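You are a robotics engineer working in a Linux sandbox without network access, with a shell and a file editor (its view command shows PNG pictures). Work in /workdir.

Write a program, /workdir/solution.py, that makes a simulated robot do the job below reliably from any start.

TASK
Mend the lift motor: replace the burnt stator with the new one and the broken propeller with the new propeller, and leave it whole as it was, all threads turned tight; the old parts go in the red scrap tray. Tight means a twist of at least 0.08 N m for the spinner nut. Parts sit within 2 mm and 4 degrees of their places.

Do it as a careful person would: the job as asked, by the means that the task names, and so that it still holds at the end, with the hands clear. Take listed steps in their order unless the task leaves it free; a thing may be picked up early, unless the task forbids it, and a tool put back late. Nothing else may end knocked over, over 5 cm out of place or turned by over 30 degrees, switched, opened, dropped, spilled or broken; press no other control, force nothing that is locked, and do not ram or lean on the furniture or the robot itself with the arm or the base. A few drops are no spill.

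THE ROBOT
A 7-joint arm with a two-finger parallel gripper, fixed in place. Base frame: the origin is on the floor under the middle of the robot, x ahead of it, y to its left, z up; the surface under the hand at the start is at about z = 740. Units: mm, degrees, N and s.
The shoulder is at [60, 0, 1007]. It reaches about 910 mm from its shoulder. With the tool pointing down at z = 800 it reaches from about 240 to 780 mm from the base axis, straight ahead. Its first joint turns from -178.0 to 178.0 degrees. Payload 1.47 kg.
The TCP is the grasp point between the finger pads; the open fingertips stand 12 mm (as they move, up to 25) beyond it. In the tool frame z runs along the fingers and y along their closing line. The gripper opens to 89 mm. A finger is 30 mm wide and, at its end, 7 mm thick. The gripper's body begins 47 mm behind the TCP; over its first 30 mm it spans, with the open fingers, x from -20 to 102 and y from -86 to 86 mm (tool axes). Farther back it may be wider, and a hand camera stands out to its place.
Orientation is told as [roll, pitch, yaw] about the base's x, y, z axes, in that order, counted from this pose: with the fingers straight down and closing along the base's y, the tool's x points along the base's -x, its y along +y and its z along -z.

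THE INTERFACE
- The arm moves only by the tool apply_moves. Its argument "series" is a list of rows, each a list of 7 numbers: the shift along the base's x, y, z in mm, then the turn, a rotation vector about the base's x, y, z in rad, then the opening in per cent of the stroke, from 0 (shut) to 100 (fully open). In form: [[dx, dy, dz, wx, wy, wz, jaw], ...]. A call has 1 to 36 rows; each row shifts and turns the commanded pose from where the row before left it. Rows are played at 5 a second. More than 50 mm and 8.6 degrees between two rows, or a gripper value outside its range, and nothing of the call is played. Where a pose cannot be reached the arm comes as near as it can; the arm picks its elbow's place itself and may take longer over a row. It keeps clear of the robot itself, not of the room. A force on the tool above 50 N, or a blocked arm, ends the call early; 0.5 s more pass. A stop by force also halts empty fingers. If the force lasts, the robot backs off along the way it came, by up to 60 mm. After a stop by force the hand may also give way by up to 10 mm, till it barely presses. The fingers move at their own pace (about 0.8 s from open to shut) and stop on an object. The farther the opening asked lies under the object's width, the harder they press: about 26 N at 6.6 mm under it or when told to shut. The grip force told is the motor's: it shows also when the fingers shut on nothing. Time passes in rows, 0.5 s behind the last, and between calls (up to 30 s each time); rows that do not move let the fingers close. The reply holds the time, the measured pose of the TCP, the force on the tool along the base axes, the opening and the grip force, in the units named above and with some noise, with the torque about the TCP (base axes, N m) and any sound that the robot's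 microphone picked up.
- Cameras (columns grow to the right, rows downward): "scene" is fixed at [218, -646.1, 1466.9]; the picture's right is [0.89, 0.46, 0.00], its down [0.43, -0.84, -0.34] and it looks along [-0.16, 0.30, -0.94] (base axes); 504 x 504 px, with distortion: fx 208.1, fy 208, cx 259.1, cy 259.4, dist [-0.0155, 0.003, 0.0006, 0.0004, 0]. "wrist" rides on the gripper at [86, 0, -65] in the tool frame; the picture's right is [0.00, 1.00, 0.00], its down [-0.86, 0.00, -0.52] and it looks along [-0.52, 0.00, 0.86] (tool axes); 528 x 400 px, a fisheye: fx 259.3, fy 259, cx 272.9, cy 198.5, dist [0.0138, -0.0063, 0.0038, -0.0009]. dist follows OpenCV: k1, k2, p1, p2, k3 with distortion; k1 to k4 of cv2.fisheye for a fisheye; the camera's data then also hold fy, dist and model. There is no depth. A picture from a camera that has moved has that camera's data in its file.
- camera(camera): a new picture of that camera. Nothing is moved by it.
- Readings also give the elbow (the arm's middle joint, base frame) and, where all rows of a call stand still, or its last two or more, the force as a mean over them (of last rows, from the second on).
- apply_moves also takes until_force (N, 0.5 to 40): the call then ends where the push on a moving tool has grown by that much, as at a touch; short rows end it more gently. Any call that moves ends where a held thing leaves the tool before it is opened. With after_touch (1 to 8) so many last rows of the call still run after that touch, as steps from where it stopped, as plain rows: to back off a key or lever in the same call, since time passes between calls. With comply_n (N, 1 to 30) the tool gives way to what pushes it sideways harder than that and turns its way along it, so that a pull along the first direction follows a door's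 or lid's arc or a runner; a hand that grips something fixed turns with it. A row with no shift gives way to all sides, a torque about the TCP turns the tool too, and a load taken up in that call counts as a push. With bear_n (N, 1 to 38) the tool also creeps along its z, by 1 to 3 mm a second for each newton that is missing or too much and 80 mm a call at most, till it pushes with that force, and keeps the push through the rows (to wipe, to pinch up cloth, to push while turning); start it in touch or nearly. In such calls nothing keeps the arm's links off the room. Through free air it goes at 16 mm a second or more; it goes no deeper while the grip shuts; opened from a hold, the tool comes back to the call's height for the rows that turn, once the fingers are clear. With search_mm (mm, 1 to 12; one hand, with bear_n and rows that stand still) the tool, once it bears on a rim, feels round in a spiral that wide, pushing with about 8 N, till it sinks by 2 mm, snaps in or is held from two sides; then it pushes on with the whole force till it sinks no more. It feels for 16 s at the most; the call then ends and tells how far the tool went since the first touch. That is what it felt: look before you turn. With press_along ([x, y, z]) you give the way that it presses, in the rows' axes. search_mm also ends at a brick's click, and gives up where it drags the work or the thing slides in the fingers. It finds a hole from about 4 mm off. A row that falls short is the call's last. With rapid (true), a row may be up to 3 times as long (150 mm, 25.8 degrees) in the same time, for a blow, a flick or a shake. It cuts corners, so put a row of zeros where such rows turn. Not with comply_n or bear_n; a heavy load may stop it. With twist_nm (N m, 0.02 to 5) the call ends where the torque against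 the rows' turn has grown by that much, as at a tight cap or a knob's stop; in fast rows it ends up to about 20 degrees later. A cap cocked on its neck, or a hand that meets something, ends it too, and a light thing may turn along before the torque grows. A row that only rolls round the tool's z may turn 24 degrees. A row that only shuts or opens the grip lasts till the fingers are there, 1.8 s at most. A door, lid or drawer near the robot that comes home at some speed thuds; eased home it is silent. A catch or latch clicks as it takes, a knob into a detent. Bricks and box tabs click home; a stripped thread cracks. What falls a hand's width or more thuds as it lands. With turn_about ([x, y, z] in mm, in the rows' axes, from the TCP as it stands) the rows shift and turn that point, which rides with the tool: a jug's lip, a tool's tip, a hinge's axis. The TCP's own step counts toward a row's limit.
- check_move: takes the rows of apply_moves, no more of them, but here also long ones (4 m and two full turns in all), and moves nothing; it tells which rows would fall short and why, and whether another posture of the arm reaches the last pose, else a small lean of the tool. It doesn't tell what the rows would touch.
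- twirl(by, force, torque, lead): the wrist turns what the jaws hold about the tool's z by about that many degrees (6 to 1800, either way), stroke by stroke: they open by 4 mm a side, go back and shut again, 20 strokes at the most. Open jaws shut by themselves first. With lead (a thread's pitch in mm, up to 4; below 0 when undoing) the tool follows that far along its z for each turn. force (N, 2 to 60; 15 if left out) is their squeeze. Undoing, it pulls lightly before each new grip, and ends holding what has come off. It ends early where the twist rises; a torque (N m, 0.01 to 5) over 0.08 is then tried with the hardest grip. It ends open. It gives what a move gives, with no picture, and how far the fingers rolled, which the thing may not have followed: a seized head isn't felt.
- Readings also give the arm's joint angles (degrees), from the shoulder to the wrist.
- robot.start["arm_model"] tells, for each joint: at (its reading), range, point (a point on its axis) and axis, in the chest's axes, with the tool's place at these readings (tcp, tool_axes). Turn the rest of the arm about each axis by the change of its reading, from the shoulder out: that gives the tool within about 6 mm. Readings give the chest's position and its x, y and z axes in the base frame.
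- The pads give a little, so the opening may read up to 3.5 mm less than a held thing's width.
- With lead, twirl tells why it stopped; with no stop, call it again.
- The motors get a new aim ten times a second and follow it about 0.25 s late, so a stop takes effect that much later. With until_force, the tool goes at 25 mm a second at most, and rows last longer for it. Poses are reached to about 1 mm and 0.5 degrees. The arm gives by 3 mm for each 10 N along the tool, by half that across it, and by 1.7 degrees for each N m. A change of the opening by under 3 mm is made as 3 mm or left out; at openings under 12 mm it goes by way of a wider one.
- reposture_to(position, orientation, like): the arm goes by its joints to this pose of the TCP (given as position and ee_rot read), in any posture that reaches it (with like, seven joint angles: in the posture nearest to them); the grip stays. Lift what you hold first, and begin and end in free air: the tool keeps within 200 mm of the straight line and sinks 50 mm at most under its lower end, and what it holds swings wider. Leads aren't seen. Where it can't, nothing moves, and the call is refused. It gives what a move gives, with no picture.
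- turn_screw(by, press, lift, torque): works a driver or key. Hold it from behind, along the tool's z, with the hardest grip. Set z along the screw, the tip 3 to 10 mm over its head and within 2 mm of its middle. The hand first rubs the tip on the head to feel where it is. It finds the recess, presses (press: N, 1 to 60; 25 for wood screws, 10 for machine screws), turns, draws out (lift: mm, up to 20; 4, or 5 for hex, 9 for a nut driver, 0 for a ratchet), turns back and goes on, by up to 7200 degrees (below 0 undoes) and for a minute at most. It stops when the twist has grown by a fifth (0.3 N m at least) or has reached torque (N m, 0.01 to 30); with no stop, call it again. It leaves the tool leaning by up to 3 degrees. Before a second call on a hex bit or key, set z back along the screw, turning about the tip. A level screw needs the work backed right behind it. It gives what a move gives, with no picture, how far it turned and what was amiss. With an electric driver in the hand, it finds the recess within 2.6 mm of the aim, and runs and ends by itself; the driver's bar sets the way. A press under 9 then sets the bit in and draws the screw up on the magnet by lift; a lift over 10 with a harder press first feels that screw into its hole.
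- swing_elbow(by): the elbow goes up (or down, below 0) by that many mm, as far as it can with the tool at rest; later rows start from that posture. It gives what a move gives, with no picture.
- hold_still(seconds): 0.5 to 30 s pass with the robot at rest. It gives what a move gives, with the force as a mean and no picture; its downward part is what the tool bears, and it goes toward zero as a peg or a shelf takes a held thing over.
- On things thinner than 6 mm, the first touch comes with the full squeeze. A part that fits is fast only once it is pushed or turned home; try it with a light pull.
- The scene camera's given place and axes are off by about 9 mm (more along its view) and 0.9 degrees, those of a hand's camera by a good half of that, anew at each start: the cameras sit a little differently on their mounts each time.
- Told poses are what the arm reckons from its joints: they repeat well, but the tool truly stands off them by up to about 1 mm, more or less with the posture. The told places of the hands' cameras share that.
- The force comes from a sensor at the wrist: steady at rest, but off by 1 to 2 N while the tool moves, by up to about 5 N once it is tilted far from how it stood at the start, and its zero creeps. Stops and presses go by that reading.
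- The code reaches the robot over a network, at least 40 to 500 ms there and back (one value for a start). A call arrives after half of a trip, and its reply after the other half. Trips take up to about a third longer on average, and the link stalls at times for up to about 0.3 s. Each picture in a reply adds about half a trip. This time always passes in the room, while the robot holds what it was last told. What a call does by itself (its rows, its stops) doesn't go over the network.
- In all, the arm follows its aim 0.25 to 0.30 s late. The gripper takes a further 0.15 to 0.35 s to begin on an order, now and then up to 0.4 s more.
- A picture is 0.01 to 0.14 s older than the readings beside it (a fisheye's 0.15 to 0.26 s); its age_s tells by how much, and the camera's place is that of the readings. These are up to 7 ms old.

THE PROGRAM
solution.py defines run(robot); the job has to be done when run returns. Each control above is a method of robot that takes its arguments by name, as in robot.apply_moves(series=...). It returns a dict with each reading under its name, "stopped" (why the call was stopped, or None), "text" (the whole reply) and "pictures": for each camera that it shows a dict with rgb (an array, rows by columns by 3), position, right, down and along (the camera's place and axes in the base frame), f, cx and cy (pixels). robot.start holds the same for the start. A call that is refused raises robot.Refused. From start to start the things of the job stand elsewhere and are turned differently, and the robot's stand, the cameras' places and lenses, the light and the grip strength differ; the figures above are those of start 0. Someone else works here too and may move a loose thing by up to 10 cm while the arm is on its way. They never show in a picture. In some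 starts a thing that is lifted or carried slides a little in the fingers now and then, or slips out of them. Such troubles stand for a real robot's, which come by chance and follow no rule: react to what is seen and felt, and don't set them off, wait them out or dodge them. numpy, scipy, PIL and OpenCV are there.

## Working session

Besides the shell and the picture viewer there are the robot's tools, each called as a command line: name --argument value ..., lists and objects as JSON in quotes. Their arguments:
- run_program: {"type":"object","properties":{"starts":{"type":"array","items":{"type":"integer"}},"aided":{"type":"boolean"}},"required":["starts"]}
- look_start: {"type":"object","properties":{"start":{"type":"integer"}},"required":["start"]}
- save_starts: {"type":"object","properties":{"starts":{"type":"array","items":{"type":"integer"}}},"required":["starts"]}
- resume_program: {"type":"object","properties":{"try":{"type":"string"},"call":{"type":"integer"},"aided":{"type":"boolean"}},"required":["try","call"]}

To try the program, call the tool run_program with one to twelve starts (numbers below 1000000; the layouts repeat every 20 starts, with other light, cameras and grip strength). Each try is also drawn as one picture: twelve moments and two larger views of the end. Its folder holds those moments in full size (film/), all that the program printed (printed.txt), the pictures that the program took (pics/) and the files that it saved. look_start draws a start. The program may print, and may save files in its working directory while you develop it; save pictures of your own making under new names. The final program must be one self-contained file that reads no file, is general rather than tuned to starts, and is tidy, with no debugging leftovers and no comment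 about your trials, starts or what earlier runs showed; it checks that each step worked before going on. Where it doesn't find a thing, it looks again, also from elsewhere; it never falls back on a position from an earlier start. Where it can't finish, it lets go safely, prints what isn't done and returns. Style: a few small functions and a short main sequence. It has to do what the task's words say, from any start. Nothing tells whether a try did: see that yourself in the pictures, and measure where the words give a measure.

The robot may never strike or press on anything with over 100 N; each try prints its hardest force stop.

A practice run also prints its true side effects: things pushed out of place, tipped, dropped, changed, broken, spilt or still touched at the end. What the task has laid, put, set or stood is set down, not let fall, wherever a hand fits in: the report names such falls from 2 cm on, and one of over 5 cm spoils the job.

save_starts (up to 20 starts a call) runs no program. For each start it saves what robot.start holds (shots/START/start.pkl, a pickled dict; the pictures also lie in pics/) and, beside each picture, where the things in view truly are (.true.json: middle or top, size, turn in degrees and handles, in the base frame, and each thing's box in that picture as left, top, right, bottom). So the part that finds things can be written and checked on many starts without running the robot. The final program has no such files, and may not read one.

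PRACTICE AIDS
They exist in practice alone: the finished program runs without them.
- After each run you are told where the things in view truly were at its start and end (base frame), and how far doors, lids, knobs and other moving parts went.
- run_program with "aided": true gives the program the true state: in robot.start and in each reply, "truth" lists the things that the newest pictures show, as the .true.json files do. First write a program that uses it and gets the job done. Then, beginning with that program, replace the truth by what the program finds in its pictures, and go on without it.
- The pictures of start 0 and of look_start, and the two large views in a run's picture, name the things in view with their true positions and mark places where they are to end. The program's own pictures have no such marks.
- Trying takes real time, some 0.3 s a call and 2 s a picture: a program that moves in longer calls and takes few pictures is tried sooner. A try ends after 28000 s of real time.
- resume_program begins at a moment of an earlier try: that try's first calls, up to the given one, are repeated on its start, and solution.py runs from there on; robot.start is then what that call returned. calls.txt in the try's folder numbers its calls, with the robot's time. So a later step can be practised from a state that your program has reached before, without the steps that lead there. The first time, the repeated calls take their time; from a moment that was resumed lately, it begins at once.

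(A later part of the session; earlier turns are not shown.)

```bash
cd /workdir; sed -n 420,900p dev/sol.py
```

```text
    def play(self, rows, **how):
        """Plays rows; tells whether they ended at the touch or twist asked for."""
        series = [[*map(float, row[:6]), min(100.0, float(row[6]) / 0.889)] for row in rows]
        for first in range(0, len(series), 36):
            self.now = self.robot.apply_moves(series=series[first:first + 36], **how)
            stopped = self.now['stopped']
            if stopped and (not how or 'left' in stopped):
                raise Setback(stopped)
            if stopped:
                return True
        return False

    def move(self, *poses, step=45.0, rest=0):
        self.play(self.rows(poses, step) + self.still(rest))

    def feel(self, pose, force=3.0, step=2.5):
        """Goes gently toward a pose; tells whether something stopped the hand on the way."""
        return self.play(self.rows([pose], step), until_force=force)

    def trim(self, pose):
        """Works off what the joints fell short of a pose, sideways."""
        for _ in range(3):
            if apart(pose, self.pose) > 0.45:
                self.play([[*0.6 * (pose - self.pose)[:2], 0, 0, 0, 0, self.gap]])

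    def unwind(self, pose):
        """Goes to a pose by the joints, into a posture with the elbow up and room to roll both ways."""
        self.now = self.robot.reposture_to(
            position=list(map(float, pose[:3] + attitude(pose).apply([0, 0, FINGER]))),
            orientation=list(map(float, wrap(pose[3:]))),
            like=[float(bearing(pose)), 20, 0, 85, 0, 75, float(180 + bearing(pose) - pose[5])])


# ---------------------------------------------------------------- the job

class Job:
    def __init__(self, robot):
        self.arm = Arm(robot)
        self.mount, self.gain = np.zeros(6), np.ones(3)
        self.parts = make_parts()
        self.nut, self.collar, self.bell, self.broken, self.propeller, self.burnt, self.stator = self.parts
        self.axis, self.yaw, self.tray, self.tray_yaw = None, 0.0, None, 0.0
        self.held, self.grip = None, None
        self.misses = []  # places where the part now wanted has proved not to be

    # ---- places

    def at(self, u, v, z):
        return np.array([*(self.axis + turn(self.yaw) @ [u, v, 0])[:2], z])

    def on_board(self, places):
        return (places - self.axis) @ turn(self.yaw)

    def in_tray(self, place, margin=0):
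        return inside((place - self.tray) @ turn(self.tray_yaw), TRAY_SIZE, margin)

    def supports(self, part, place):
        """The heights on which a part may rest near a place."""
        spot, off_axis = self.on_board(place), apart(place, self.axis)
        top = max((other.seat + other.face for other in self.parts if other.fitted), default=self.stator.seat)
        on_top = part.seat + part.face > top
        chances = [
            (TABLE, not inside(spot, BOARD_SIZE, -25)),
            (BOARD, inside(spot, BOARD_SIZE, 12) and not inside(spot, BLOCK_SIZE, -20)),
            (TRAY_FLOOR, self.in_tray(place)),
            (PEG, part is self.propeller and inside(spot, BOARD_SIZE)),
            (BLOCK, inside(spot, BLOCK_SIZE, 12) and off_axis > 20),
            (top, on_top and off_axis < 35),
            (part.seat + THREAD_LENGTH * (part is self.nut), on_top and off_axis < 15),
        ]
        return sorted({height for height, possible in chances if possible})

    def obstacles(self, but=None):
        """Points on the top edges of all that the hand has to stay off."""
        tub, leaflet = ((-120, 190, 340, 400), TABLE + 84), ((245, 250, -170, 170), POST + 30)
        fixed = [(BOARD_SIZE, BOARD), (BLOCK_SIZE, BLOCK), ((-7, 7, -7, 7), POST), tub, leaflet]
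        edges = [border(box, self.axis, self.yaw, top) for box, top in fixed]
        edges.append(border(TRAY_SIZE, self.tray, self.tray_yaw, TRAY_RIM))
        for part in self.parts:
            if part.foot is not None and part not in (but, self.held):
                box = np.array([-part.length, part.length, -part.width, part.width]) / 2
                edges.append(border(box, part.spot(), part.heading * part.bladed, part.spot()[2] + part.height - part.face))
        return np.vstack(edges)

    def grasp_pose(self, part, yaw):
        """A part on its side is taken so that the hand can pitch it upright, if its top points to the camera."""
        angle, axis = np.linalg.norm(part.tilt), tipped(part.tilt)[:, 2]
        if angle < 45:
            return hand_pose(part.foot + part.hold * axis, yaw)
        pose = hand_pose(part.foot + min(part.height / 2, 13) * axis, yaw)
        if abs(wrap(yaw - direction(part.tilt))) > 90:
            pose[4] = np.clip(95 - angle, PITCH_RANGE[0], 0)
        pose[:3] += attitude(pose).apply([0, 0, -9])
        return pose

    def best_grasp(self, part):
        """The handiest pose that leaves room round a part, or else the one that leaves most."""
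        if part.bladed:
            yaws = sorted(part.heading + np.array([0, 180]), key=lambda yaw: abs(wrap(yaw - self.yaw - 260)))
        elif part.tilt.any():
            yaws = direction(part.tilt) + np.array([180, 192, 168, 0, 12, -12])
        else:
            yaws = self.yaw + 270 + np.array(sorted(range(-180, 180, 15), key=abs))
        poses = [self.grasp_pose(part, yaw) for yaw in yaws if abs(wrap(yaw - bearing(part.foot))) > 14]
        points = self.obstacles(part)
        return poses[0] if part.fitted else max(poses, key=lambda pose: min(room(pose, points, part.width), 5))

    def holding_pose(self, foot, yaw):
        """The pose that puts the held part's foot at a place, as upright as the hand can set it."""
        pose = hand_pose(raised(foot, self.held.sag(self.grip.lean)), yaw)
        if not pose[3:5].any():
            pose[4] = self.grip.pitch
        pose[:3] -= attitude(pose).apply(self.grip.foot)
        return pose

    def held_foot(self):
        return self.arm.pose[:3] + attitude(self.arm.pose).apply(self.grip.foot)

    def free_spot(self):
        """A place on the table in front of the board, and a yaw, with room for the held part and the hand."""
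        points, width = self.obstacles(), self.held.width

        def space(choice):
            return min(room(self.holding_pose(*choice), points, width), apart(points, choice[0]).min() - width / 2 - 22, 12)

        rows, columns = ((-265,), (0, 70, -70)) if self.grip.lean else ((-157, -230), (-130, -65, 10, 80, 150))
        return max(((self.at(u, v, TABLE), self.yaw + yaw) for u in rows for v in columns for yaw in (270, 90)), key=space)

    def lowest(self, pose, points):
        """The height from which the fingertips, and what they hold, pass well over everything."""
        part = self.held
        width, length = (part.width, part.length) if part else (self.arm.gap - 14, 0)
        hang = part.hold + part.sag(self.grip.lean) / 2 if part else 0
        clear = (z for z in np.arange(TRAY_RIM + 8, 900, 4) if room(raised(pose, z - 18 - pose[2]), points, width, length) > 8)
        return next(clear, 900) + hang

    def travel(self, pose, rest=0):
        """Goes to a pose, or as near over it as is safe. A part is carried slowly and no higher than need be."""
        here, points = self.arm.pose, self.obstacles()
        path = np.linspace(here, pose, int(max(apart(here, pose) / 18, abs(pose - here)[3:].sum() / 7.5)) + 2)
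        need = [self.lowest(step, points) for step in path]
        if self.held:
            wide = maximum_filter1d(need, 3)
            level = np.minimum(np.maximum.accumulate(wide), np.maximum.accumulate(wide[::-1])[::-1])
        else:
            path, level = path[[0, -1]], max(POST + 10, *need)
        path[:, 2] = np.maximum(path[:, 2], level)
        self.arm.move(*path, raised(pose, max(need[-1] - pose[2], 0)), step=25 if self.held else 45, rest=rest)

    # ---- looking

    def look(self):
        return View(self.arm.robot.camera(camera='wrist')['pictures']['wrist'], self.mount, self.gain)

    def look_from(self, place, yaw):
        self.travel(hand_pose(place, yaw), rest=1)
        return self.look()

    def find_board(self):
        """Finds the board, looking about if need be; gives a view of it from above."""
        patches = [(PALE_BLUE, (-95, 165, -150, 275)), (RED, (-87, 157, -266, -150))]
        view = View(self.arm.robot.start['pictures']['wrist'], self.mount, self.gain)
        for way in np.radians([-45, 0, -90, 45, 90]):
            share, self.axis, self.yaw = find_patches(view, np.array([*view.eye[:2], BOARD]), 900, 8, range(-180, 180, 4), patches)
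            if share > 0.2:
                self.arm.unwind(hand_pose(self.at(-20, 30, TABLE + 280), self.yaw + 180))
                self.arm.play(self.arm.jaws(89) + self.arm.still())
                view = self.look()
                share, self.axis, self.yaw = find_patches(view, self.axis, 450, 4, self.yaw + np.arange(-10, 10.5), patches)
                if share > 0.5:
                    return view
            place = SHOULDER + [400 * np.cos(way), 400 * np.sin(way), 50]
            self.arm.unwind(hand_pose(place, np.degrees(way) + 180))
            view = self.look()
        raise Setback('the blue board is nowhere in sight')

    def find_motor(self):
        """Finds the motor and the new parts, and calibrates the camera on the spinner nut."""
        arm, nut = self.arm, self.nut
        self.mount[:], self.gain[:] = 0, 1
        overview = self.find_board()
        rgb = overview.colours(self.at(35, 0, BOARD) + grid(125, 4))
        self.gain[:] = BOARD_RGB / np.median(rgb[shows(rgb, PALE_BLUE)], 0)
        self.gain /= self.gain.mean()
        overview = View(overview.told, self.mount, self.gain)
        spot = next(candidates(overview, nut, self.at(0, 0, nut.seat + nut.face), 40, lambda places: 1))
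        arm.move(hand_pose(raised(spot, 50), self.yaw + 180), rest=1)
        views = [self.look()]
        match = pinpoint(views, nut, spot, [(nut.seat, UPRIGHT)], 25)
        if match.score < 0.35:
            raise Setback('the spinner nut is not in sight')
        nut.note(match)
        for v in (55, -55):
            arm.move(hand_pose(raised(spot, 50) + turn(self.yaw) @ [0, v, 0], self.yaw + 180), rest=1)
            views.append(self.look())
        arm.move(hand_pose(raised(nut.foot, 50), self.yaw + 180), hand_pose(raised(nut.foot, 8), self.yaw + 180))
        for angle in (90, -90, -90):
            arm.play(arm.spin(angle) + arm.still(2))
            views.append(self.look())
        calibrate(views, nut, self.mount)
        self.axis = nut.foot
        self.tray, self.tray_yaw = self.at(35, -208, TRAY_RIM), self.yaw
        for part in (nut, self.collar, self.broken, self.bell, self.burnt):
            part.foot, part.tilt, part.fitted = self.at(0, 0, part.seat), UPRIGHT, True
        self.broken.heading = self.propeller.lined_up = heading_of(views[-3], self.broken, self.broken.foot)
        self.propeller.heading, self.stator.lined_up, self.bell.lined_up = self.yaw, self.yaw + 15, self.yaw
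        for part in (self.stator, self.propeller):
            self.search(part, overview, self.at(-70, 0, BOARD), 340)

    def search(self, part, view, centre, half):
        """Looks for a part in a wide square of one view, and notes its place if it is there."""
        others = [other.spot() for other in self.parts if other is not part and other.foot is not None and not other.fitted]

        def allowed(places):
            free = [apart(places, spot) > 18 for spot in others + self.misses]
            return np.all([inside(self.on_board(places), WORK_AREA), view.past_fingers(places), *free], 0)

        places = candidates(view, part, np.array([*centre[:2], BOARD + part.face]), half, allowed)
        chances = [(place, rests(part, self.supports(part, place))) for place in places]
        matches = [pinpoint([view], part, *chance, 14, 1.0) for chance in chances if chance[1]]
        matches = [match for match in matches if allowed(match.spot) and match.score - match.doubt > 0.3]
        if matches:
            part.note(max(matches, key=lambda match: match.score - match.doubt))
        return bool(matches)

    def survey(self, part):
        """Looks for a part from high above, from one side after another."""
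        middle = hand_pose(self.at(-70, 0, TABLE + 250), self.yaw + 180)
        self.travel(middle)
        self.arm.unwind(middle)
        for u, v, yaw in ((-70, 0, 180), (-70, 170, 90), (-70, -170, 270), (-230, 0, 270), (40, 0, 270), (0, 0, 90)):
            view = self.look_from(self.at(u, v, TABLE + 200), self.yaw + yaw)
            if self.search(part, view, self.at(u, v, BOARD), 280):
                return True
        return False

    def locate(self, part):
        """Finds a loose part from above where it last was, or else anywhere, and measures how it lies."""
        lost = part.foot is None
        self.arm.gap = max(part.width + 14, 60)
        for _ in range(5):
            if lost and not self.survey(part):
                break
            view = self.look_from(np.array([*part.spot()[:2], TABLE + 150]), self.best_grasp(part)[5])
            lost = not self.search(part, view, part.foot, 125)
            if not lost and self.measure(part):
                return
            self.misses.append(part.spot())
        self.misses.clear()
        raise Setback(f'the {part.name} cannot be found')

    def measure(self, part):
        """Notes a part's exact pose from two close views; tells whether both show it."""
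        spot, yaw = part.spot(), self.best_grasp(part)[5]
        aside = yaw + np.copysign(70, bearing(spot) + 180 - yaw)
        views = [self.look_from(spot, way) for way in (aside, yaw)]
        match = settle(views, part, spot, self.supports(part, spot) or [BLOCK])
        last = pinpoint(views[1:], part, match.spot, [(match.support, match.tilt)], 2, 0.4)
        if min(match.score, last.score) < 0.35:
            return False
        part.note(last)
        part.heading = heading_of(views[1], part, part.foot)
        return True

    def check_place(self, part, foot, within, view=None):
        match = pinpoint([view or self.look()], part, foot, [(foot[2], UPRIGHT)], within + 8)
        if match.score < 0.28 or apart(match.spot, foot) > within:
            raise Setback(f'the {part.name} is not where it should be')

    def find_tray(self):
        """Notes where the scrap tray stands; gives the view of it."""
        for u, height in ((-20, 870), (-40, 960)):
            view = self.look_from(self.at(u, -205, height), self.yaw + 270)
            share, *place = find_patches(view, self.tray, 280, 2.5, self.tray_yaw + np.arange(-40, 41, 2), [(RED, TRAY_SIZE)])
            if share > 0.35:
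                self.tray, self.tray_yaw = place
                return view
        raise Setback('the scrap tray is not in sight')

    # ---- taking and putting

    def holds(self, part):
        return abs(self.arm.now['finger_gap'] - part.width) < 4

    def check_grip(self, part):
        if not self.holds(part):
            raise Setback(f'the {part.name} is not in the fingers')

    def note_grip(self, part, pose):
        hand = attitude(pose).inv()
        x, _, z = hand.apply(tipped(part.tilt)[:, 2])
        upright = direction([z, -x])
        pitch = np.clip(upright, *PITCH_RANGE) if upright > -45 else 0
        self.grip = Grip(hand.apply(part.foot - pose[:3]) * [1, 0, 1], pitch, abs(upright - pitch), part.heading - pose[5])
        self.held, part.fitted = part, False

    def grasp(self, part):
        arm, pose = self.arm, self.best_grasp(part)
        arm.gap = part.width + 14
        self.travel(pose)
        if arm.feel(pose, 4, 5):
            if arm.pose[2] > max(pose[2] + 3 + abs(pose[4]) / 5, part.spot()[2] - 4):
                raise Setback(f'the fingers met something over the {part.name}')
            arm.move(raised(arm.pose, 0.7))
        arm.trim(pose)
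        before = arm.pose
        arm.play(arm.jaws(0))
        self.misses = [] if self.holds(part) else self.misses + [part.spot()]
        self.check_grip(part)
        self.note_grip(part, before)

    def lift(self):
        """Draws the held part straight up, off whatever it sits on."""
        arm, start = self.arm, self.arm.pose
        rise = max(self.lowest(start, self.obstacles()) - start[2] - 8, 4)
        count = int(rise / 12) + 1
        arm.play(arm.rows([raised(start, 8)], 2) + [[0, 0, rise / count, 0, 0, 0, arm.gap]] * count)
        self.check_grip(self.held)

    def take(self, part):
        """Takes a part from the motor or from wherever it lies; one that leans is stood upright first."""
        for _ in range(4):
            if self.held is part and not part.tilt.any():
                return
            if self.held:
                self.park()
            if not part.fitted:
                self.locate(part)
            self.grasp(part)
            self.lift()
        raise Setback(f'the {part.name} does not stand upright')

    def release(self, foot, play):
        """Lets go of the held part, which rests at `foot`, and rises clear of it."""
        arm, part, pose = self.arm, self.held, self.arm.pose
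        part.foot, part.tilt, part.heading = foot, UPRIGHT, pose[5] + self.grip.turn
        self.held = None
        arm.play(arm.jaws(part.width + play) + arm.rows([raised(pose, part.height + 16)], 20) + arm.still())

    def lay(self, foot, yaw, play=14):
        """Sets the held part down by touch."""
        arm, pose = self.arm, self.holding_pose(foot, yaw)
        self.travel(pose)
        self.check_grip(self.held)
        if not arm.feel(raised(pose, -10), 3, 3.5) or arm.pose[2] > pose[2] + 25:
            raise Setback(f'the {self.held.name} found no rest')
        self.release(np.array([*self.held_foot()[:2], foot[2]]), play)

    def park(self):
        self.lay(*self.free_spot())

    def present(self, part, foot, yaw):
        """Brings the held part over its place and sees that it sits in the fingers as it was taken."""
        self.travel(self.holding_pose(foot, yaw), rest=1)
        self.check_grip(part)
        view = self.look()
        self.check_place(part, self.held_foot(), 2.5, view)
        self.grip = self.grip._replace(turn=heading_of(view, part, self.held_foot()) - self.arm.pose[5])

    def lined_up_yaw(self, part):
        """The hand's yaw at which the held part points as its place on the motor wants it."""
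        yaw = self.yaw + 270
        return yaw + wrap(part.lined_up - self.grip.turn - yaw, part.repeat) if part.repeat else yaw

    def insert(self, part):
        """Lowers the held part onto the post or shaft, feeling for the hole if it catches."""
        arm, seat = self.arm, self.at(0, 0, part.seat)
        depth = (self.bell.seat + self.bell.height if self.bell.fitted else POST) - part.seat
        self.present(part, seat, self.lined_up_yaw(part))
        pose = self.holding_pose(seat, self.lined_up_yaw(part))
        arm.move(raised(pose, depth + 4), step=10)
        arm.trim(pose)
        arm.feel(raised(pose, -3), 4)
        if arm.pose[2] - pose[2] > 5:
            arm.play(arm.still(5), bear_n=8, search_mm=4, press_along=[0, 0, -1])
        if arm.pose[2] - pose[2] > 5:
            raise Setback(f'the {part.name} does not go on')

    def snap_bell(self):
        """Presses on the bell's top, a fingertip on either side of the shaft, till it snaps onto the post."""
        arm, pose = self.arm, hand_pose(self.bell.spot(), self.yaw + 270)
        self.travel(pose)
        arm.play(arm.jaws(26))
        if not arm.feel(raised(pose, -4), 3, 4):
            raise Setback('the bell is not where it should be')
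        home = arm.pose[2] < pose[2] + 1
        for force in (23, 30, 37):
            arm.play(arm.still(8), bear_n=force, comply_n=1)
            if 'snap' in arm.now['text']:
                home = True
                break
        arm.play([[0, 0, 15, 0, 0, 0, arm.gap]] * 4)
        if not home:
            raise Setback('the bell does not snap home')

    # ---- the nut

    def regrip_nut(self, yaw):
        """Lets go of the nut, rolls the hand back and takes hold again."""
        arm = self.arm
        arm.play(arm.jaws(30) + arm.spin(yaw - arm.pose[5]))
        pose = hand_pose(raised(self.nut.foot, self.nut.hold), yaw)
        arm.play(arm.rows([pose]) + arm.jaws(0))
        self.check_grip(self.nut)

    def nut_is_free(self):
        """Pulls too lightly to draw the bell off its post."""
        return not self.arm.feel(raised(self.arm.pose, 3.5), 1.6, 0.5)

    def unscrew(self):
        arm, nut = self.arm, self.nut
        yaw, rise = bearing(self.axis) + 180 - STROKE / 2, THREAD_PITCH * STROKE / 360
        arm.gap = 34
        arm.move(hand_pose(raised(nut.foot, nut.hold), arm.pose[5]), step=10)
        for _ in range(12):
            self.regrip_nut(yaw)
            arm.play(arm.spin(STROKE, rise) + arm.still(2))
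            nut.foot = self.at(0, 0, min(nut.foot[2] + rise, nut.seat + THREAD_LENGTH))
            pose = arm.pose
            if nut.foot[2] == nut.seat + THREAD_LENGTH and self.nut_is_free():
                self.note_grip(nut, pose)
                return self.lift()
        raise Setback('the spinner nut does not come off')

    def start_nut(self):
        """Sets the held nut on the shaft and turns it till the thread has taken it."""
        arm, nut = self.arm, self.nut
        entry, yaw = self.at(0, 0, nut.seat + THREAD_LENGTH), bearing(self.axis) + 180 + STROKE / 2
        self.present(nut, entry, yaw)
        pose = self.holding_pose(entry, yaw)
        arm.move(raised(pose, 5), step=10)
        arm.trim(pose)
        arm.feel(raised(pose, -5), 2, 1.5)
        arm.play(arm.still(2) + arm.spin(-STROKE) + arm.still(2), bear_n=3)
        if self.nut_is_free():
            raise Setback('the thread did not take the spinner nut')
        self.held, nut.fitted, nut.foot = None, True, raised(entry, -THREAD_PITCH * STROKE / 360)

    def tighten(self):
        """Runs the nut down in quick strokes; once it gets stiff, a slow one brings it to its torque."""
        arm, nut = self.arm, self.nut
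        yaw, sink = bearing(self.axis) + 180 + STROKE / 2, THREAD_PITCH * STROKE / 360
        stiff = False
        for _ in range(14):
            self.regrip_nut(yaw)
            if stiff and arm.play(arm.spin(-90, step=3), twist_nm=0.2):
                break
            stiff = not stiff and arm.play(arm.spin(-STROKE, -sink) + arm.still(2), twist_nm=0.1)
            nut.foot = self.at(0, 0, max(nut.seat, nut.foot[2] - sink * (yaw - arm.pose[5]) / STROKE))
        else:
            raise Setback('the spinner nut does not get tight')
        arm.play(arm.jaws(50) + arm.rows([raised(arm.pose, 35)], 20) + arm.still())
        self.check_place(nut, self.at(0, 0, nut.seat), 1.5)

    # ---- the steps

    def put_aside(self, part):
        if part is self.nut and part.fitted:
            self.unscrew()
        self.take(part)
        self.park()

    def scrap(self, part):
        self.find_tray()
        self.take(part)
        place, yaw = ([-30, 15, 0], 180) if part.bladed else ([-55, -25, 0], 270)
        self.lay(raised(self.tray, TRAY_FLOOR - TRAY_RIM) + turn(self.tray_yaw) @ place, self.tray_yaw + yaw, 9)
        self.check_place(part, part.foot, 10, self.find_tray())
        if not self.in_tray(part.foot, -20):
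            raise Setback(f'the {part.name} is not in the tray')

    def fit(self, part):
        self.take(part)
        self.insert(part)
        self.release(self.at(0, 0, part.seat), 14)
        self.check_place(part, part.foot, 3)
        part.fitted = True

    def screw_on(self):
        if not self.nut.fitted:
            self.take(self.nut)
```

```bash
cd /workdir; sed -n '900,$p' dev/sol.py; cat dev/tail.py dev/build.sh dev/lg.sh
```

```text
            self.take(self.nut)
            self.start_nut()
        self.tighten()

    def recover(self):
        """After a setback: sets down what is still held, and leaves the open hand in free air."""
        arm, part = self.arm, self.held
        arm.play(arm.still(2))
        if part and self.holds(part):
            self.lift()
            return self.park()
        if part:
            part.foot, part.tilt, self.held = np.array([*arm.pose[:2], BOARD]), UPRIGHT, None
        arm.play(arm.jaws(max(arm.gap, arm.now['finger_gap'] + 10)) + arm.rows([raised(arm.pose, 40)], 20))

    def attempt(self, step, *args):
        try:
            step(*args)
            return True
        except (Setback, self.arm.robot.Refused) as setback:
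            print('Setback:', setback)
            return False

    def persist(self, step, *args):
        """Tries a step till it works; tells whether it did."""
        for _ in range(TRIES):
            if self.attempt(step, *args):
                return True
            any(self.attempt(self.recover) for _ in range(3))
        return False

    def withdraw(self):
        """Sets down on the spot what is still held, and lifts the hand clear."""
        arm = self.arm
        if self.held:
            arm.feel(raised(arm.pose, TABLE - arm.pose[2]))
            arm.play(arm.jaws(self.held.width + 14))
        arm.move(raised(arm.pose, 80))


def run(robot):
    job = Job(robot)
    steps = [
        ('find the motor', job.find_motor),
        ('take off the spinner nut', job.put_aside, job.nut),
        ('take off the collar', job.put_aside, job.collar),
        ('scrap the broken propeller', job.scrap, job.broken),
        ('take off the bell', job.put_aside, job.bell),
        ('scrap the burnt stator', job.scrap, job.burnt),
        ('fit the new stator', job.fit, job.stator),
        ('fit the bell', job.fit, job.bell),
        ('snap the bell home', job.snap_bell),
        ('fit the new propeller', job.fit, job.propeller),
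        ('fit the collar', job.fit, job.collar),
        ('screw the spinner nut tight', job.screw_on),
    ]
    while steps and job.persist(*steps[0][1:]):
        steps.pop(0)
    job.attempt(job.withdraw)
    print('Not done: ' + '; '.join(step[0] for step in steps) if steps else 'The motor is mended.')


# ---- development logging
import time as _time, traceback as _tb, pickle as _pickle
_run = run
_LOG = open('log.txt', 'w')
def _log(*a):
    print(*a, file=_LOG, flush=True)
np.set_printoptions(precision=1, suppress=True, linewidth=220)
_S = {'job': None, 'part': None, 'truth': {}, 'ctx': []}
_TN = {'spinner nut': 'spinner nut', 'collar': 'propeller collar', 'bell': 'motor bell'}
def _true(part):
    t = _S['truth'].get(_TN.get(part.name, part.name)) if part else None
    return f"TRUE {t['centre']} foot {t['foot_top_z'][0]} yaw {t['yaw']} tilt {t['tilt']}" if t else ''
_P = 0.0
def _inject(spy, kw):
    j = _S['job']
    if not _P or not j or not j.held or 'travel' not in _S['ctx'] or 'recover' in _S['ctx'] or len(kw['series']) < 6: return False
    if 'rng' not in _S: _S['rng'], _S['done'] = np.random.default_rng(int(spy.start['pictures']['wrist']['rgb'].sum()) + _SEED), set()
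    key = (_S['ctx'][0], j.held.name)
    if key in _S['done']: return False
    _S['done'].add(key)
    if _S['rng'].random() > _P * (1 if not _ONLY else j.held.name in _ONLY): return False
    rows = kw['series']; k = int(_S['rng'].integers(0, len(rows) - 2)); wide = (j.held.width + 9) / 0.889
    kw['series'] = rows[:k] + [r[:6] + [wide] for r in rows[k:k + 4]] + [[0, 0, 0, 0, 0, 0, wide]] + [[0, 0, 0, 0, 0, 0, 0]]
    kw['series'] = kw['series'][:36]
    _log('INJECT', j.held.name, k, 'of', len(rows))
    return True
_SEED, _ONLY = 0, ()
class _Spy:
    def __init__(self, robot):
        self._r, self.start, self.Refused, self.n = robot, robot.start, robot.Refused, 0
    def __getattr__(self, name):
        f = getattr(self._r, name)
        def call(**kw):
            drop = name == 'apply_moves' and _inject(self, kw)
            try:
                r = f(**kw)
            except Exception as e:
                _log('   REFUSED', name, str(e)[:300]); raise
            self.n += 1
            if drop: r = dict(r, stopped='stopped by injection: the held thing left the tool')
            how = {k: v for k, v in kw.items() if k in ('until_force', 'bear_n', 'search_mm', 'twist_nm')}
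            heard = [l for l in r['text'].splitlines() if 'heard' in l or 'short' in l]
            if name == 'camera':
                _S['truth'] = {t['name']: t for t in r.get('truth') or []}
                j = _S['job']
                _log(f'  {self.n} camera', _true(_S['part']))
                ok, png = cv2.imencode('.png', r['pictures']['wrist']['rgb'][:, :, ::-1])
                open(f'v{self.n:03d}.png', 'wb').write(png.tobytes())
                with open('views.pkl', 'ab') as o:
                    _pickle.dump(dict(n=self.n, pic=dict(r['pictures']['wrist'], rgb=None), truth=_S['truth'], mount=j.mount.copy(), gain=j.gain.copy(), ctx=list(_S['ctx']), part=_S['part'] and _S['part'].name, axis=j.axis, yaw=j.yaw), o)
            else:
                F = r.get('mean force', r['contact_force'])
                _log(f'  {self.n} t{r["time_s"]:.0f}', name[:3], len(kw.get('series', [])), *[f'{k[:5]}={v}' for k, v in how.items()], np.array(r['position']), np.array(r['ee_rot']), 'F', np.array(F), 'Tz', r['ft_torque'][2], 'gap', r['finger_gap'], 'j', *[round(r['joint angles'][k]) for k in (2, 4, 6)], (r['stopped'] or '').split(';')[0][11:60], *[h[:160] for h in heard])
            return r
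        return call
def _trace(owner, name, show=lambda *a: '', head=True):
    f = owner[name] if isinstance(owner, dict) else getattr(owner, name)
    def g(*a, **k):
        parts = [x for x in a if isinstance(x, Part)]
        if isinstance(a[0], Job): _S['job'] = a[0]
        if parts: _S['part'] = parts[0]
        if head: _log('>', name, *[p.name for p in parts])
        _S['ctx'].append(name)
        try: r = f(*a, **k)
        finally: _S['ctx'].pop()
        s = show(r, *a)
        if s != '': _log('  =', name, *[p.name for p in parts], s)
        return r
    if isinstance(owner, dict): owner[name] = g
    else: setattr(owner, name, g)
_m = lambda m: f'{m.score:.2f} {m.spot} on {m.support:.0f} tilt {m.tilt}'
for _n in ('put_aside', 'scrap', 'fit', 'screw_on', 'snap_bell', 'recover', 'survey', 'grasp', 'lay', 'insert', 'start_nut', 'tighten', 'unscrew'):
    _trace(Job, _n)
_trace(Job, 'find_motor', lambda r, j: f'{j.axis} {j.yaw} mount {j.mount[:3]} {np.degrees(j.mount[3:])} gain {j.gain * 100} blade {j.propeller.lined_up}')
_trace(Job, 'locate', lambda r, j, p: f'{p.foot} mid {p.foot + tipped(p.tilt)[:, 2] * p.height / 2} tilt {p.tilt} head {p.heading:.1f} {_true(p)}')
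_trace(Job, 'search', lambda r, j, p, *a: f'{r} {p.foot} {p.tilt}', False)
_trace(Job, 'present', lambda r, j, p, *a: f'foot {j.held_foot()} head {j.grip.turn + j.arm.pose[5]:.1f} want {p.lined_up:.1f} {_true(p)}', False)
_trace(Job, 'check_place', head=False)
_trace(Job, 'travel', head=False)
_trace(Job, 'measure', lambda r, j, p: '' if r else 'FAILED', False)
_trace(globals(), 'settle', lambda r, *a: _m(r), False)
_trace(globals(), 'pinpoint', lambda r, v, p, g, *a: f'{_m(r)} off {apart(r.spot, g):.1f}' if _S['ctx'][-1] in ('measure', 'check_place') or _S['ctx'][-1] == 'search' and r.score > 0.3 else '', False)
_trace(globals(), 'find_patches', lambda r, *a: f'{r[0]:.2f} {r[1]} {r[2]}', False)
_print = print
def print(*a, **k):
    if 'file' in k: return _print(*a, **k)
    _print(*a, **k); _log('PRINT', *a)
def run(robot):
    try:
        _run(_Spy(robot))
    except Exception:
        _log(_tb.format_exc()); raise
#!/bin/bash
# usage: build.sh [extra python line, e.g. "_P=0.5"]
cd /workdir; cat dev/sol.py dev/tail.py > solution.py; echo "$1" >> solution.py; python3 -m py_compile solution.py && rm -rf __pycache__
#!/bin/bash
# lg.sh folder pattern nth before after : compact log around the nth match
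f=runs/$1/log.txt; n=$(grep -n -- "$2" $f | sed -n "${3}p" | cut -d: -f1)
sed -n "$((n-$4)),$((n+$5))p" $f | grep -v "= pinpoint\|app 1 \[" | sed -E 's/ Tz [-0-9.]+//; s/ j [-0-9]+ [-0-9]+ [-0-9]+//; s/the force on the tool changed by as much.*/touch/; s/ +/ /g; s/ t[0-9]+ app/ /; s/; the commanded.*//' | cut -c1-170
```

View /workdir/start0/pics/000_wrist.png

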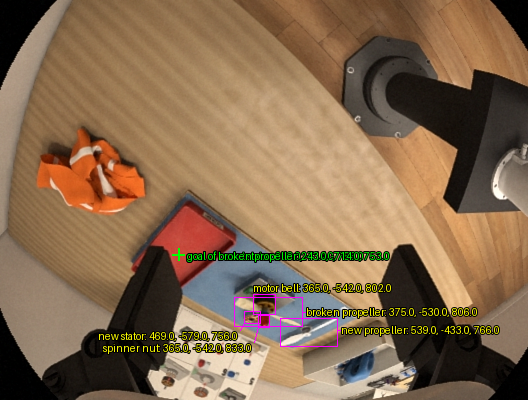

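```bash
cd /workdir; ls runs | tail -30; grep -n "def snap_bell" -A22 dev/sol_v2.py; ls dev dev/v
```

```text
019_start3
019_start4
019_start7
019_start8
020_start0
020_start14
020_start19
020_start3
020_start4
020_start8
021_start0
021_start11
021_start14
021_start15
021_start19
021_start2
021_start3
021_start4
022_start1
022_start10
022_start14
022_start19
022_start5
022_start6
022_start7
022_start9
023_start1
023_start2
023_start4
023_start7
763:    def snap_bell(self):
764-        """Presses on the shaft with the shut fingers till the bell snaps onto the post."""
765-        arm, pose = self.arm, hand_pose(self.at(0, 0, self.bell.seat + self.bell.height), self.yaw + 270)
766-        self.travel(pose)
767-        arm.play(arm.jaws(0))
768-        if not arm.feel(raised(pose, -4)):
769-            raise Setback('the shaft is not where it should be')
770-        home = arm.pose[2] < pose[2] + 1
771-        for force in (23, 30, 37):
772-            arm.play(arm.still(8), bear_n=force, comply_n=1)
773-            if 'snap' in arm.now['text']:
774-                home = True
775-                break
776-        arm.play([[0, 0, 15, 0, 0, 0, 0]] * 3)
777-        if not home:
778-            raise Setback('the bell does not snap home')
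779-
780-    # ---- the nut
781-
782-    def regrip_nut(self, yaw):
783-        """Lets go of the nut, rolls the hand back and takes hold again."""
784-        arm = self.arm
785-        arm.play(arm.jaws(30) + arm.spin(yaw - arm.pose[5]))
dev:
base.py
build.sh
e1.py
e10.py
e11.py
e12.py
e13.py
e14.py
e2.py
e3.py
e4.py
e5.py
e6.py
e7.py
e8.py
e9.py
lg.sh
overview.py
sheet.py
sol.py
sol_v1.py
sol_v2.py
sol_v3.py
tail.py
v

dev/v:
arm.py
cal.py
cam.py
collect.py
crop.py
data.py
det.py
ev.py
load.py
mounts.pkl
ov.py
show.py
t1.py
t2.py
t3.py
t4.py
t5.py
t6.py
t7.py
t_board.py
t_cal.py
t_cal2.py
t_col.py
t_plan.py
t_sol.py
```

```bash
cd /workdir; for s in 1 5 6 7 9 10 14 19; do echo "== $s"; grep -E "^(PRINT|INJECT)|= locate" runs/022_start$s/log.txt | sed -E 's/ +/ /g; s/stopped by injection.*/inj/' | awk '/locate/{l=$0; next} {if(l!="" && $0 ~ /met something|not in the fingers|no rest|not go on/) print "    " l; l=""; print}' | cut -c1-190 | uniq -c | head -24; done
```

```text
== 1
      1 INJECT collar 6 of 14
      1 PRINT Setback: inj
      1      = locate collar [ 370.3 -334.2 768. ] mid [ 374.2 -335.1 767.7] tilt [ 91.6 -20. ] head 0.0 TRUE [387.0, -358.0, 753.0] foot 749.0 yaw -130.0 tilt 0
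      1 PRINT Setback: the collar is not in the fingers
      1 INJECT broken propeller 5 of 17
      1 PRINT Setback: inj
      1 INJECT bell 4 of 12
      1 PRINT Setback: inj
      1 INJECT burnt stator 4 of 15
      1 PRINT Setback: inj
      1 INJECT new stator 1 of 15
      1 PRINT Setback: inj
      1 PRINT Setback: the new propeller cannot be found
      1 INJECT new propeller 11 of 18
      1 PRINT Setback: inj
      1      = locate new propeller [ 475. -270.1 749. ] mid [ 475. -270.1 754.5] tilt [0. 0.] head 197.0 TRUE [475.0, -270.0, 754.0] foot 749.0 yaw -166.0 tilt 180
      1 PRINT Setback: the fingers met something over the new propeller
      1      = locate new propeller [ 475. -270.5 749. ] mid [ 475. -270.5 754.5] tilt [0. 0.] head 194.5 TRUE [475.0, -270.0, 754.0] foot 749.0 yaw -166.0 tilt 180
      1 PRINT Setback: the fingers met something over the new propeller
      1      = locate new propeller [ 474.8 -270.6 749. ] mid [ 474.8 -270.6 754.5] tilt [0. 0.] head 194.5 TRUE [475.0, -270.0, 754.0] foot 749.0 yaw -166.0 tilt 180
      1 PRINT Setback: the fingers met something over the new propeller
      1      = locate new propeller [ 474.8 -270.5 749. ] mid [ 474.8 -270.5 754.5] tilt [0. 0.] head 194.5 TRUE [475.0, -270.0, 754.0] foot 749.0 yaw -166.0 tilt 180
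      1 PRINT Setback: the fingers met something over the new propeller
      1      = locate new propeller [ 475. -270.6 749. ] mid [ 475. -270.6 754.5] tilt [0. 0.] head 194.5 TRUE [475.0, -270.0, 754.0] foot 749.0 yaw -166.0 tilt 180
== 5
      1 INJECT new stator 3 of 15
      1 PRINT Setback: inj
      1 INJECT bell 7 of 19
      1 PRINT Setback: inj
      1 INJECT spinner nut 7 of 16
      1 PRINT Setback: inj
      1 PRINT The motor is mended.
== 6
      1 INJECT spinner nut 3 of 15
      1 PRINT Setback: inj
      1 INJECT collar 1 of 14
      1 PRINT Setback: inj
      1      = locate collar [ 376.7 -368.8 749. ] mid [ 376.7 -368.8 753. ] tilt [0. 0.] head 0.0 TRUE [377.0, -368.0, 753.0] foot 749.0 yaw -137.0 tilt 180
      1 PRINT Setback: the fingers met something over the collar
      1 INJECT broken propeller 4 of 17
      1 PRINT Setback: inj
      1      = locate broken propeller [ 407.5 -485.3 749. ] mid [ 407.5 -485.3 754.5] tilt [0. 0.] head 0.5 
      1 PRINT Setback: the fingers met something over the broken propeller
      1      = locate broken propeller [ 406.8 -485.6 749. ] mid [ 406.8 -485.6 754.5] tilt [0. 0.] head 358.0 
      1 PRINT Setback: the fingers met something over the broken propeller
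      1      = locate broken propeller [ 406.8 -485.6 749. ] mid [ 406.8 -485.6 754.5] tilt [0. 0.] head 358.0 
      1 PRINT Setback: the fingers met something over the broken propeller
      1      = locate broken propeller [ 407. -485.7 749. ] mid [ 407. -485.7 754.5] tilt [0. 0.] head 358.0 
      1 PRINT Setback: the fingers met something over the broken propeller
      1      = locate broken propeller [ 407.4 -485.6 749. ] mid [ 407.4 -485.6 754.5] tilt [0. 0.] head 357.5 
      1 PRINT Setback: the fingers met something over the broken propeller
      1      = locate broken propeller [ 407.1 -485.6 749. ] mid [ 407.1 -485.6 754.5] tilt [0. 0.] head 357.5 
      1 PRINT Setback: the fingers met something over the broken propeller
      1      = locate broken propeller [ 406.9 -485.7 749. ] mid [ 406.9 -485.7 754.5] tilt [0. 0.] head 357.5 
      1 PRINT Setback: the fingers met something over the broken propeller
      1 PRINT Not done: scrap the broken propeller; take off the bell; scrap the burnt stator; fit the new stator; fit the bell; snap the bell home; fit the new propeller; fit the collar; screw the 
== 7
      1 INJECT bell 7 of 12
      1 PRINT Setback: inj
      1      = locate bell [ 302.2 -322.7 773.2] mid [ 291.3 -304.8 757.8] tilt [-65.7 107.9] head -16.3 TRUE [292.0, -305.0, 757.0] foot 722.0 yaw -149.0 tilt 125
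     11 PRINT Setback: the bell found no rest
      1      = locate bell [ 218.1 -237.6 740. ] mid [ 218.1 -237.6 766. ] tilt [0. 0.] head -7.0 TRUE [219.0, -237.0, 766.0] foot 740.0 yaw -36.0 tilt 0
      1 PRINT Setback: the bell is not in the fingers
      1 PRINT Setback: the bell cannot be found
      1 INJECT burnt stator 3 of 15
      1 PRINT Setback: inj
      1 INJECT new stator 21 of 27
      1 PRINT Setback: inj
      1 PRINT Setback: stopped in row 3: the held thing left the tool; the commanded pose is now the measured one
      1 PRINT Setback: stopped in row 8: the held thing left the tool; the commanded pose is now the measured one
      1 PRINT Setback: stopped in row 4: the held thing left the tool; the commanded pose is now the measured one
      4 PRINT Setback: stopped in row 3: the held thing left the tool; the commanded pose is now the measured one
      1 PRINT The motor is mended.
== 9
      1 INJECT spinner nut 1 of 15
      1 PRINT Setback: inj
      1 INJECT burnt stator 3 of 15
      1 PRINT Setback: inj
      1 PRINT Setback: the new stator does not stand upright
      5 PRINT Setback: the new stator is not where it should be
      1 INJECT new propeller 10 of 18
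      1 PRINT Setback: inj
      1      = locate new propeller [ 489.6 -347. 761.8] mid [ 490.4 -347.8 767.2] tilt [ 8.5 -8.5] head 354.0 TRUE [489.0, -347.0, 766.0] foot 743.0 yaw 176.0 tilt 161
      1 PRINT Setback: the new propeller is not in the fingers
      1      = locate new propeller [ 608.3 -289.7 751.3] mid [ 609.1 -290.5 756.7] tilt [ 8.5 -8.5] head 220.5 TRUE [489.0, -354.0, 766.0] foot 743.0 yaw 167.0 tilt 164
      4 PRINT Setback: the new propeller found no rest
      1 PRINT Setback: the new propeller is not in the fingers
      4 PRINT Setback: the new propeller cannot be found
      1 PRINT Not done: fit the new propeller; fit the collar; screw the spinner nut tight
== 10
      1 INJECT bell 3 of 12
      1 PRINT Setback: inj
      1 INJECT burnt stator 12 of 15
      1 PRINT Setback: inj
      1 INJECT new stator 7 of 10
      1 PRINT Setback: inj
      1 INJECT bell 9 of 13
      1 PRINT Setback: inj
      1 PRINT Setback: stopped in row 3: the held thing left the tool; the commanded pose is now the measured one
      1 PRINT Setback: stopped in row 4: the held thing left the tool; the commanded pose is now the measured one
      1 PRINT Setback: stopped in row 3: the held thing left the tool; the commanded pose is now the measured one
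      1 INJECT new propeller 5 of 18
      1 PRINT Setback: inj
      1      = locate collar [ 243.9 -511.8 740. ] mid [ 243.9 -511.8 744. ] tilt [0. 0.] head 0.0 TRUE [244.0, -513.0, 744.0] foot 740.0 yaw -122.0 tilt 0
      1 PRINT Setback: the collar is not in the fingers
      1 INJECT collar 7 of 19
      1 PRINT Setback: inj
      1      = locate collar [ 287.7 -529.9 751. ] mid [ 291.3 -528.2 751.1] tilt [81. 36.6] head 0.0 TRUE [291.0, -529.0, 750.0] foot 736.0 yaw 116.0 tilt 90
      1 PRINT Setback: the fingers met something over the collar
      1      = locate collar [ 287.3 -529.9 751. ] mid [ 290.9 -528.3 751.1] tilt [81. 36.6] head 0.0 TRUE [291.0, -529.0, 750.0] foot 736.0 yaw 116.0 tilt 90
      1 PRINT Setback: the fingers met something over the collar
      1      = locate collar [ 287.3 -530.2 751. ] mid [ 291. -528.6 751.1] tilt [81. 36.6] head 0.0 TRUE [291.0, -529.0, 750.0] foot 736.0 yaw 116.0 tilt 90
      1 PRINT Setback: the fingers met something over the collar
      1      = locate collar [ 287.2 -530.1 751. ] mid [ 290.8 -528.5 751.1] tilt [81. 36.6] head 0.0 TRUE [291.0, -529.0, 750.0] foot 736.0 yaw 116.0 tilt 90
== 14
      1 INJECT spinner nut 11 of 15
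      1 PRINT Setback: inj
      1 INJECT broken propeller 10 of 17
      1 PRINT Setback: inj
      1 INJECT bell 8 of 11
      1 PRINT Setback: inj
      1 INJECT burnt stator 5 of 15
      1 PRINT Setback: inj
      1 PRINT Setback: stopped in row 8: the held thing left the tool; the commanded pose is now the measured one
      1 INJECT bell 2 of 12
      1 PRINT Setback: inj
      1 PRINT Setback: stopped in row 8: the held thing left the tool; the commanded pose is now the measured one
      1 PRINT Setback: stopped in row 3: the held thing left the tool; the commanded pose is now the measured one
      1 PRINT Setback: stopped in row 5: the held thing left the tool; the commanded pose is now the measured one
      1 PRINT Setback: stopped in row 3: the held thing left the tool; the commanded pose is now the measured one
      1 PRINT Setback: stopped in row 4: the held thing left the tool; the commanded pose is now the measured one
      3 PRINT Setback: stopped in row 3: the held thing left the tool; the commanded pose is now the measured one
      1 PRINT Setback: stopped in row 4: the held thing left the tool; the commanded pose is now the measured one
      1 PRINT Not done: snap the bell home; fit the new propeller; fit the collar; screw the spinner nut tight
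== 19
      1 INJECT broken propeller 14 of 17
      1 PRINT Setback: inj
      7 PRINT Setback: the broken propeller cannot be found
      1 PRINT Not done: scrap the broken propeller; take off the bell; scrap the burnt stator; fit the new stator; fit the bell; snap the bell home; fit the new propeller; fit the collar; screw the 
```

```bash
cd /workdir; for s in 0 2 3 4 11 15; do dev/lg.sh 021_start$s "> snap_bell" 1 0 7 | cut -c1-200; done; dev/lg.sh 022_start14 "> snap_bell" 1 0 9
```

```text
> snap_bell
 124  3 [ 366.1 -542.4 874. ] [ -0.2 0.1 -134.8] F [0.1 0. 0.1] gap 62.4 
 126  11 until=3.0 [ 366.1 -542.7 853.2] [ 0.2 -0.1 -135.3] F [0.3 0.2 0.7] gap 0.0 row 11: touch
 127  8 bear_=23 [ 366.5 -542.7 851.9] [ 0.5 -0.1 -135.3] F [-1.7 3.4 17.6] gap 0.0 heard: snap
 128  3 [ 364.1 -537.9 879. ] [ -0.7 0.2 -135.3] F [-0.1 0. -0.2] gap 0.0 
> fit new propeller
> locate new propeller
> snap_bell
 145  3 [ 436.9 -541.9 874.3] [ 0.1 0.1 -136.4] F [-0.2 0.2 -0.6] gap 62.1 
 147  11 until=3.0 [ 436.4 -541.8 853.4] [ 0. 0.1 -135.9] F [ 0.1 -0.2 0.1] gap 0.0 row 11: touch
 148  8 bear_=23 [ 436.6 -541.7 852.1] [ 1.1 -0.1 -135.9] F [-1.6 3.1 16.9] gap 0.0 heard: snap
 149  3 [ 433.7 -538.1 877.4] [ -0.5 -0.1 -135.9] F [-0.5 0. -0.3] gap 0.0 
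> fit new propeller
> locate new propeller
> snap_bell
 162  3 [ 401.2 -507.5 874. ] [ -0.3 0.2 -135.9] F [-0.5 0.1 0.3] gap 61.9 
 164  10 until=3.0 [ 401.5 -506.3 853.1] [ 0.1 -0.1 -135.9] F [-0.3 0.4 0.5] gap 0.0 row 10: touch
 165  8 bear_=23 [ 402.1 -506.9 851.5] [ 1. -0.4 -135.9] F [-2.1 3.1 17.6] gap 0.0 heard: snap
 166  3 [ 399.4 -503.1 879.5] [ -0.2 -0.1 -135.9] F [-0.4 -0.1 -0.1] gap 0.0 
> fit new propeller
> locate new propeller
> snap_bell
 133  3 [592.8 -25.5 873.6] [ -0.1 0. -89.6] F [0.2 0.3 0.2] gap 62.0 
 135  10 until=3.0 [592.9 -25.3 853.6] [ 0. 0. -90.1] F [0. 0.5 0.7] gap 0.0 row 10: touch
 136  8 bear_=23 [595.3 -25.1 852.8] [ 0.6 -0.2 -90. ] F [-3.7 1. 15.9] gap 0.0 row 7: the force on the tool passed its limit at heard: snap
 137  3 [595.2 -24.1 897.2] [ 0.7 -0.2 -90.1] F [ 0.3 0.4 -0.1] gap 0.0 
> fit new propeller
> locate new propeller
> snap_bell
 132  3 [ 435.9 -470.3 874.2] [ -0.4 0.1 -136. ] F [0.3 0.3 0.4] gap 62.1 
 134  11 until=3.0 [ 436.5 -471.4 853.3] [ 0. -0.1 -136. ] F [0.4 0.1 0.9] gap 0.0 row 11: touch
 135  8 bear_=23 [ 437.1 -471.6 851.9] [ 1.2 -0.1 -136.1] F [-1.9 3.1 17.8] gap 0.0 heard: snap
 136  3 [ 433.9 -468. 879.6] [ 0. 0.1 -136.1] F [ 0.9 -0.2 0.8] gap 0.0 
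> fit new propeller
> locate new propeller
> snap_bell
 131  3 [ 542.4 -436.9 874.3] [ 0.1 -0.1 -136.5] F [-0.3 0.3 0.2] gap 61.9 
 133  11 until=3.0 [ 542.7 -436.8 853.6] [ 0. 0. -136.] F [0.3 0.4 0.8] gap 0.0 row 11: touch
 134  8 bear_=23 [ 543. -437.4 852.2] [ 0.9 0.1 -136. ] F [-2.6 2.8 17.6] gap 0.0 heard: snap
 135  3 [ 539.9 -434.1 879. ] [ -0.3 0.1 -135.9] F [0.2 0.2 0.3] gap 0.0 
> fit new propeller
> locate new propeller
> snap_bell
 239  5 [591.9 -24.5 874.2] [ 0.1 0. -90. ] F [-0.2 0.5 0.3] gap 62.0 
 241  14 until=3 [591.9 -24. 824.8] [ 0. 0. -90.1] F [-0.3 0.4 1.2] gap 26.0 row 14: touch
 242  8 bear_=23 [593.1 -23.9 822.1] [ -0.2 0. -89.9] F [-2.5 0.7 19. ] gap 32.3 heard: snap
 243  4 [586.4 -24.7 838.3] [ -1.4 0.1 -89.9] F [-0.3 0.5 0.2] gap 26.0 row 3: the held thing left the tool
PRINT Setback: stopped in row 3: the held thing left the tool
> recover
 244  2 [586.5 -24.4 838.2] [ -1.5 0.1 -89.9] F [-0.2 0.7 0.3] gap 26.0 
 245  4 [585.9 -24.4 878.5] [ -1.4 0.2 -89.9] F [-0.2 0.7 0. ] gap 36.1 
```

```bash
cd /workdir; for s in 0 4 11; do dev/lg.sh 021_start$s "> start_nut" 1 0 13 | cut -c1-200 | grep -v "camera\|= "; done; n=$(grep -n "> fit bell" runs/021_start0/log.txt | cut -d: -f1); dev/lg.sh 021_start0 "> insert bell" 1 0 12; grep -h "126\b\|127\b\|128\b" runs/021_start0/calls.txt | cut -c1-250
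```

```text
> start_nut
 172  16 [ 365.5 -542.2 875.6] [ -0.1 -0.1 -90.5] F [-0.1 -0.2 0.2] gap 20.9 
 174  2 [ 365.3 -542.5 859.1] [ 0.1 -0.6 -90.6] F [-0.5 0.3 0.3] gap 20.9 
 178  7 until=2 [ 365.5 -541.9 853.5] [ 0.1 -0.5 -90.6] F [0. 0. 0.2] gap 20.9 row 5: touch
 179  17 bear_=3 [ 365.6 -542.3 852.6] [ 0. -0.3 -30.9] F [-0.3 0.9 3.1] gap 20.4 
 180  9 until=1.6 [ 365.6 -542.3 852.6] [ -0.1 -0.3 -30.8] F [ 0.2 -0.2 0.6] gap 20.4 row 3: touch
> tighten
 181  14 [ 366. -542.2 852.7] [ 0. -0.5 -90.4] F [ 0.2 0. -0.1] gap 29.5 
> start_nut
 184  16 [592.7 -25.6 876.2] [ 0.3 -0.2 -32.7] F [0.6 0.4 0.2] gap 20.8 
 186  2 [592.5 -25.9 858.3] [ -0.3 0. -32.7] F [0.6 0.4 0.3] gap 20.8 
 187  7 until=2 [592.3 -25.8 853.3] [ -0.2 0. -32.7] F [0.6 0.5 0.4] gap 20.8 row 5: touch
 188  17 bear_=3 [592.5 -25.5 852.4] [ 0.1 0.1 27. ] F [-2.9 1.8 3. ] gap 20.4 
 189  9 until=1.6 [592.5 -25.4 852.4] [-0.1 0.1 27.2] F [-0.2 1.3 0.6] gap 20.4 row 3: touch
> tighten
 190  14 [593.2 -25.9 852.3] [ -0.1 -0.1 -32.5] F [0.5 0.5 0.7] gap 30.4 
 191  2 [592.8 -25.9 853.5] [ 0. 0.4 -33. ] F [-0.1 -1. 0.8] gap 20.4 
 192  15 twist=0.1 [592.7 -25.1 852.9] [ 0.1 0.3 26.8] F [0.6 0.1 3.1] gap 20.0 
 193  14 [592.5 -25.8 851.5] [ 0.2 0. -32.4] F [0.5 0.3 0.4] gap 30.0 
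> start_nut
 179  16 [ 436.3 -471.8 875. ] [ 0.1 0. -81.2] F [0.6 0.2 0.5] gap 20.7 
 181  2 [ 436.2 -471. 857.9] [ 0. 0. -81.1] F [0.4 0.3 0.4] gap 20.7 
 182  7 until=2 [ 435.9 -471.2 852.4] [ 0. 0. -81.4] F [0.6 0.3 0.5] gap 20.7 row 5: touch
 183  17 bear_=3 [ 435.8 -471.4 851.6] [ 0. -0.1 -21.6] F [0.1 1.1 2.8] gap 20.4 
 184  9 until=1.6 [ 435.7 -471.4 851.6] [ -0.1 -0.1 -21.4] F [0.4 0.9 0.2] gap 20.4 row 5: touch
> tighten
 185  14 [ 436.4 -471.2 851.9] [ -0.1 -0.3 -81.5] F [0.4 0.4 0.3] gap 29.7 
 186  2 [ 435.9 -471.5 852.1] [ -0.1 0.1 -81.1] F [2.2 0.2 0.6] gap 20.1 
 187  15 twist=0.1 [ 436. -471.7 851.3] [ 0.2 0.2 -21.3] F [0.6 0.6 0.4] gap 20.1 
 188  14 [ 435.4 -471.1 850.4] [ 0.1 0.3 -81.4] F [ 0.3 0.7 -0.2] gap 30.0 
> insert bell
 117  13 [ 365.7 -542.6 842.8] [ 0. 0. -135.2] F [ 0.1 -0.4 -0.6] gap 48.0 
 118 camera TRUE [365.0, -543.0, 838.0] foot 812.0 yaw -136.0 tilt 0
 = present bell foot [ 365.8 -542.5 811.8] head 13.4 want -45.0 TRUE [365.0, -543.0, 838.0] foot 812.0 yaw -136.0 tilt 0
 119  2 [ 365.9 -542.4 828.5] [ 0. 0. -133.4] F [-0.3 -0.2 -0.9] gap 48.0 
 120  10 until=4 [ 366. -542. 819.3] [ -0.1 0. -133.4] F [-0.1 0.6 -0.7] gap 48.0 row 6: touch
 121  5 bear_=8 searc=4 [ 365.3 -541.6 807.6] [ 1. 0.2 -133.3] F [0.4 0.3 6.7] gap 48.0 
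 122  6 [ 362.1 -538.7 870.4] [ 0.5 0.4 -133.3] F [0.1 0. 0.1] gap 62.4 
 123 camera TRUE [365.0, -542.0, 803.0] foot 778.0 yaw -134.0 tilt 0
> snap_bell
 124  3 [ 366.1 -542.4 874. ] [ -0.2 0.1 -134.8] F [0.1 0. 0.1] gap 62.4 
51 127.0 s apply_moves
52 127.2 s camera
126 291.7 s apply_moves
127 294.0 s apply_moves
128 295.3 s apply_moves
```

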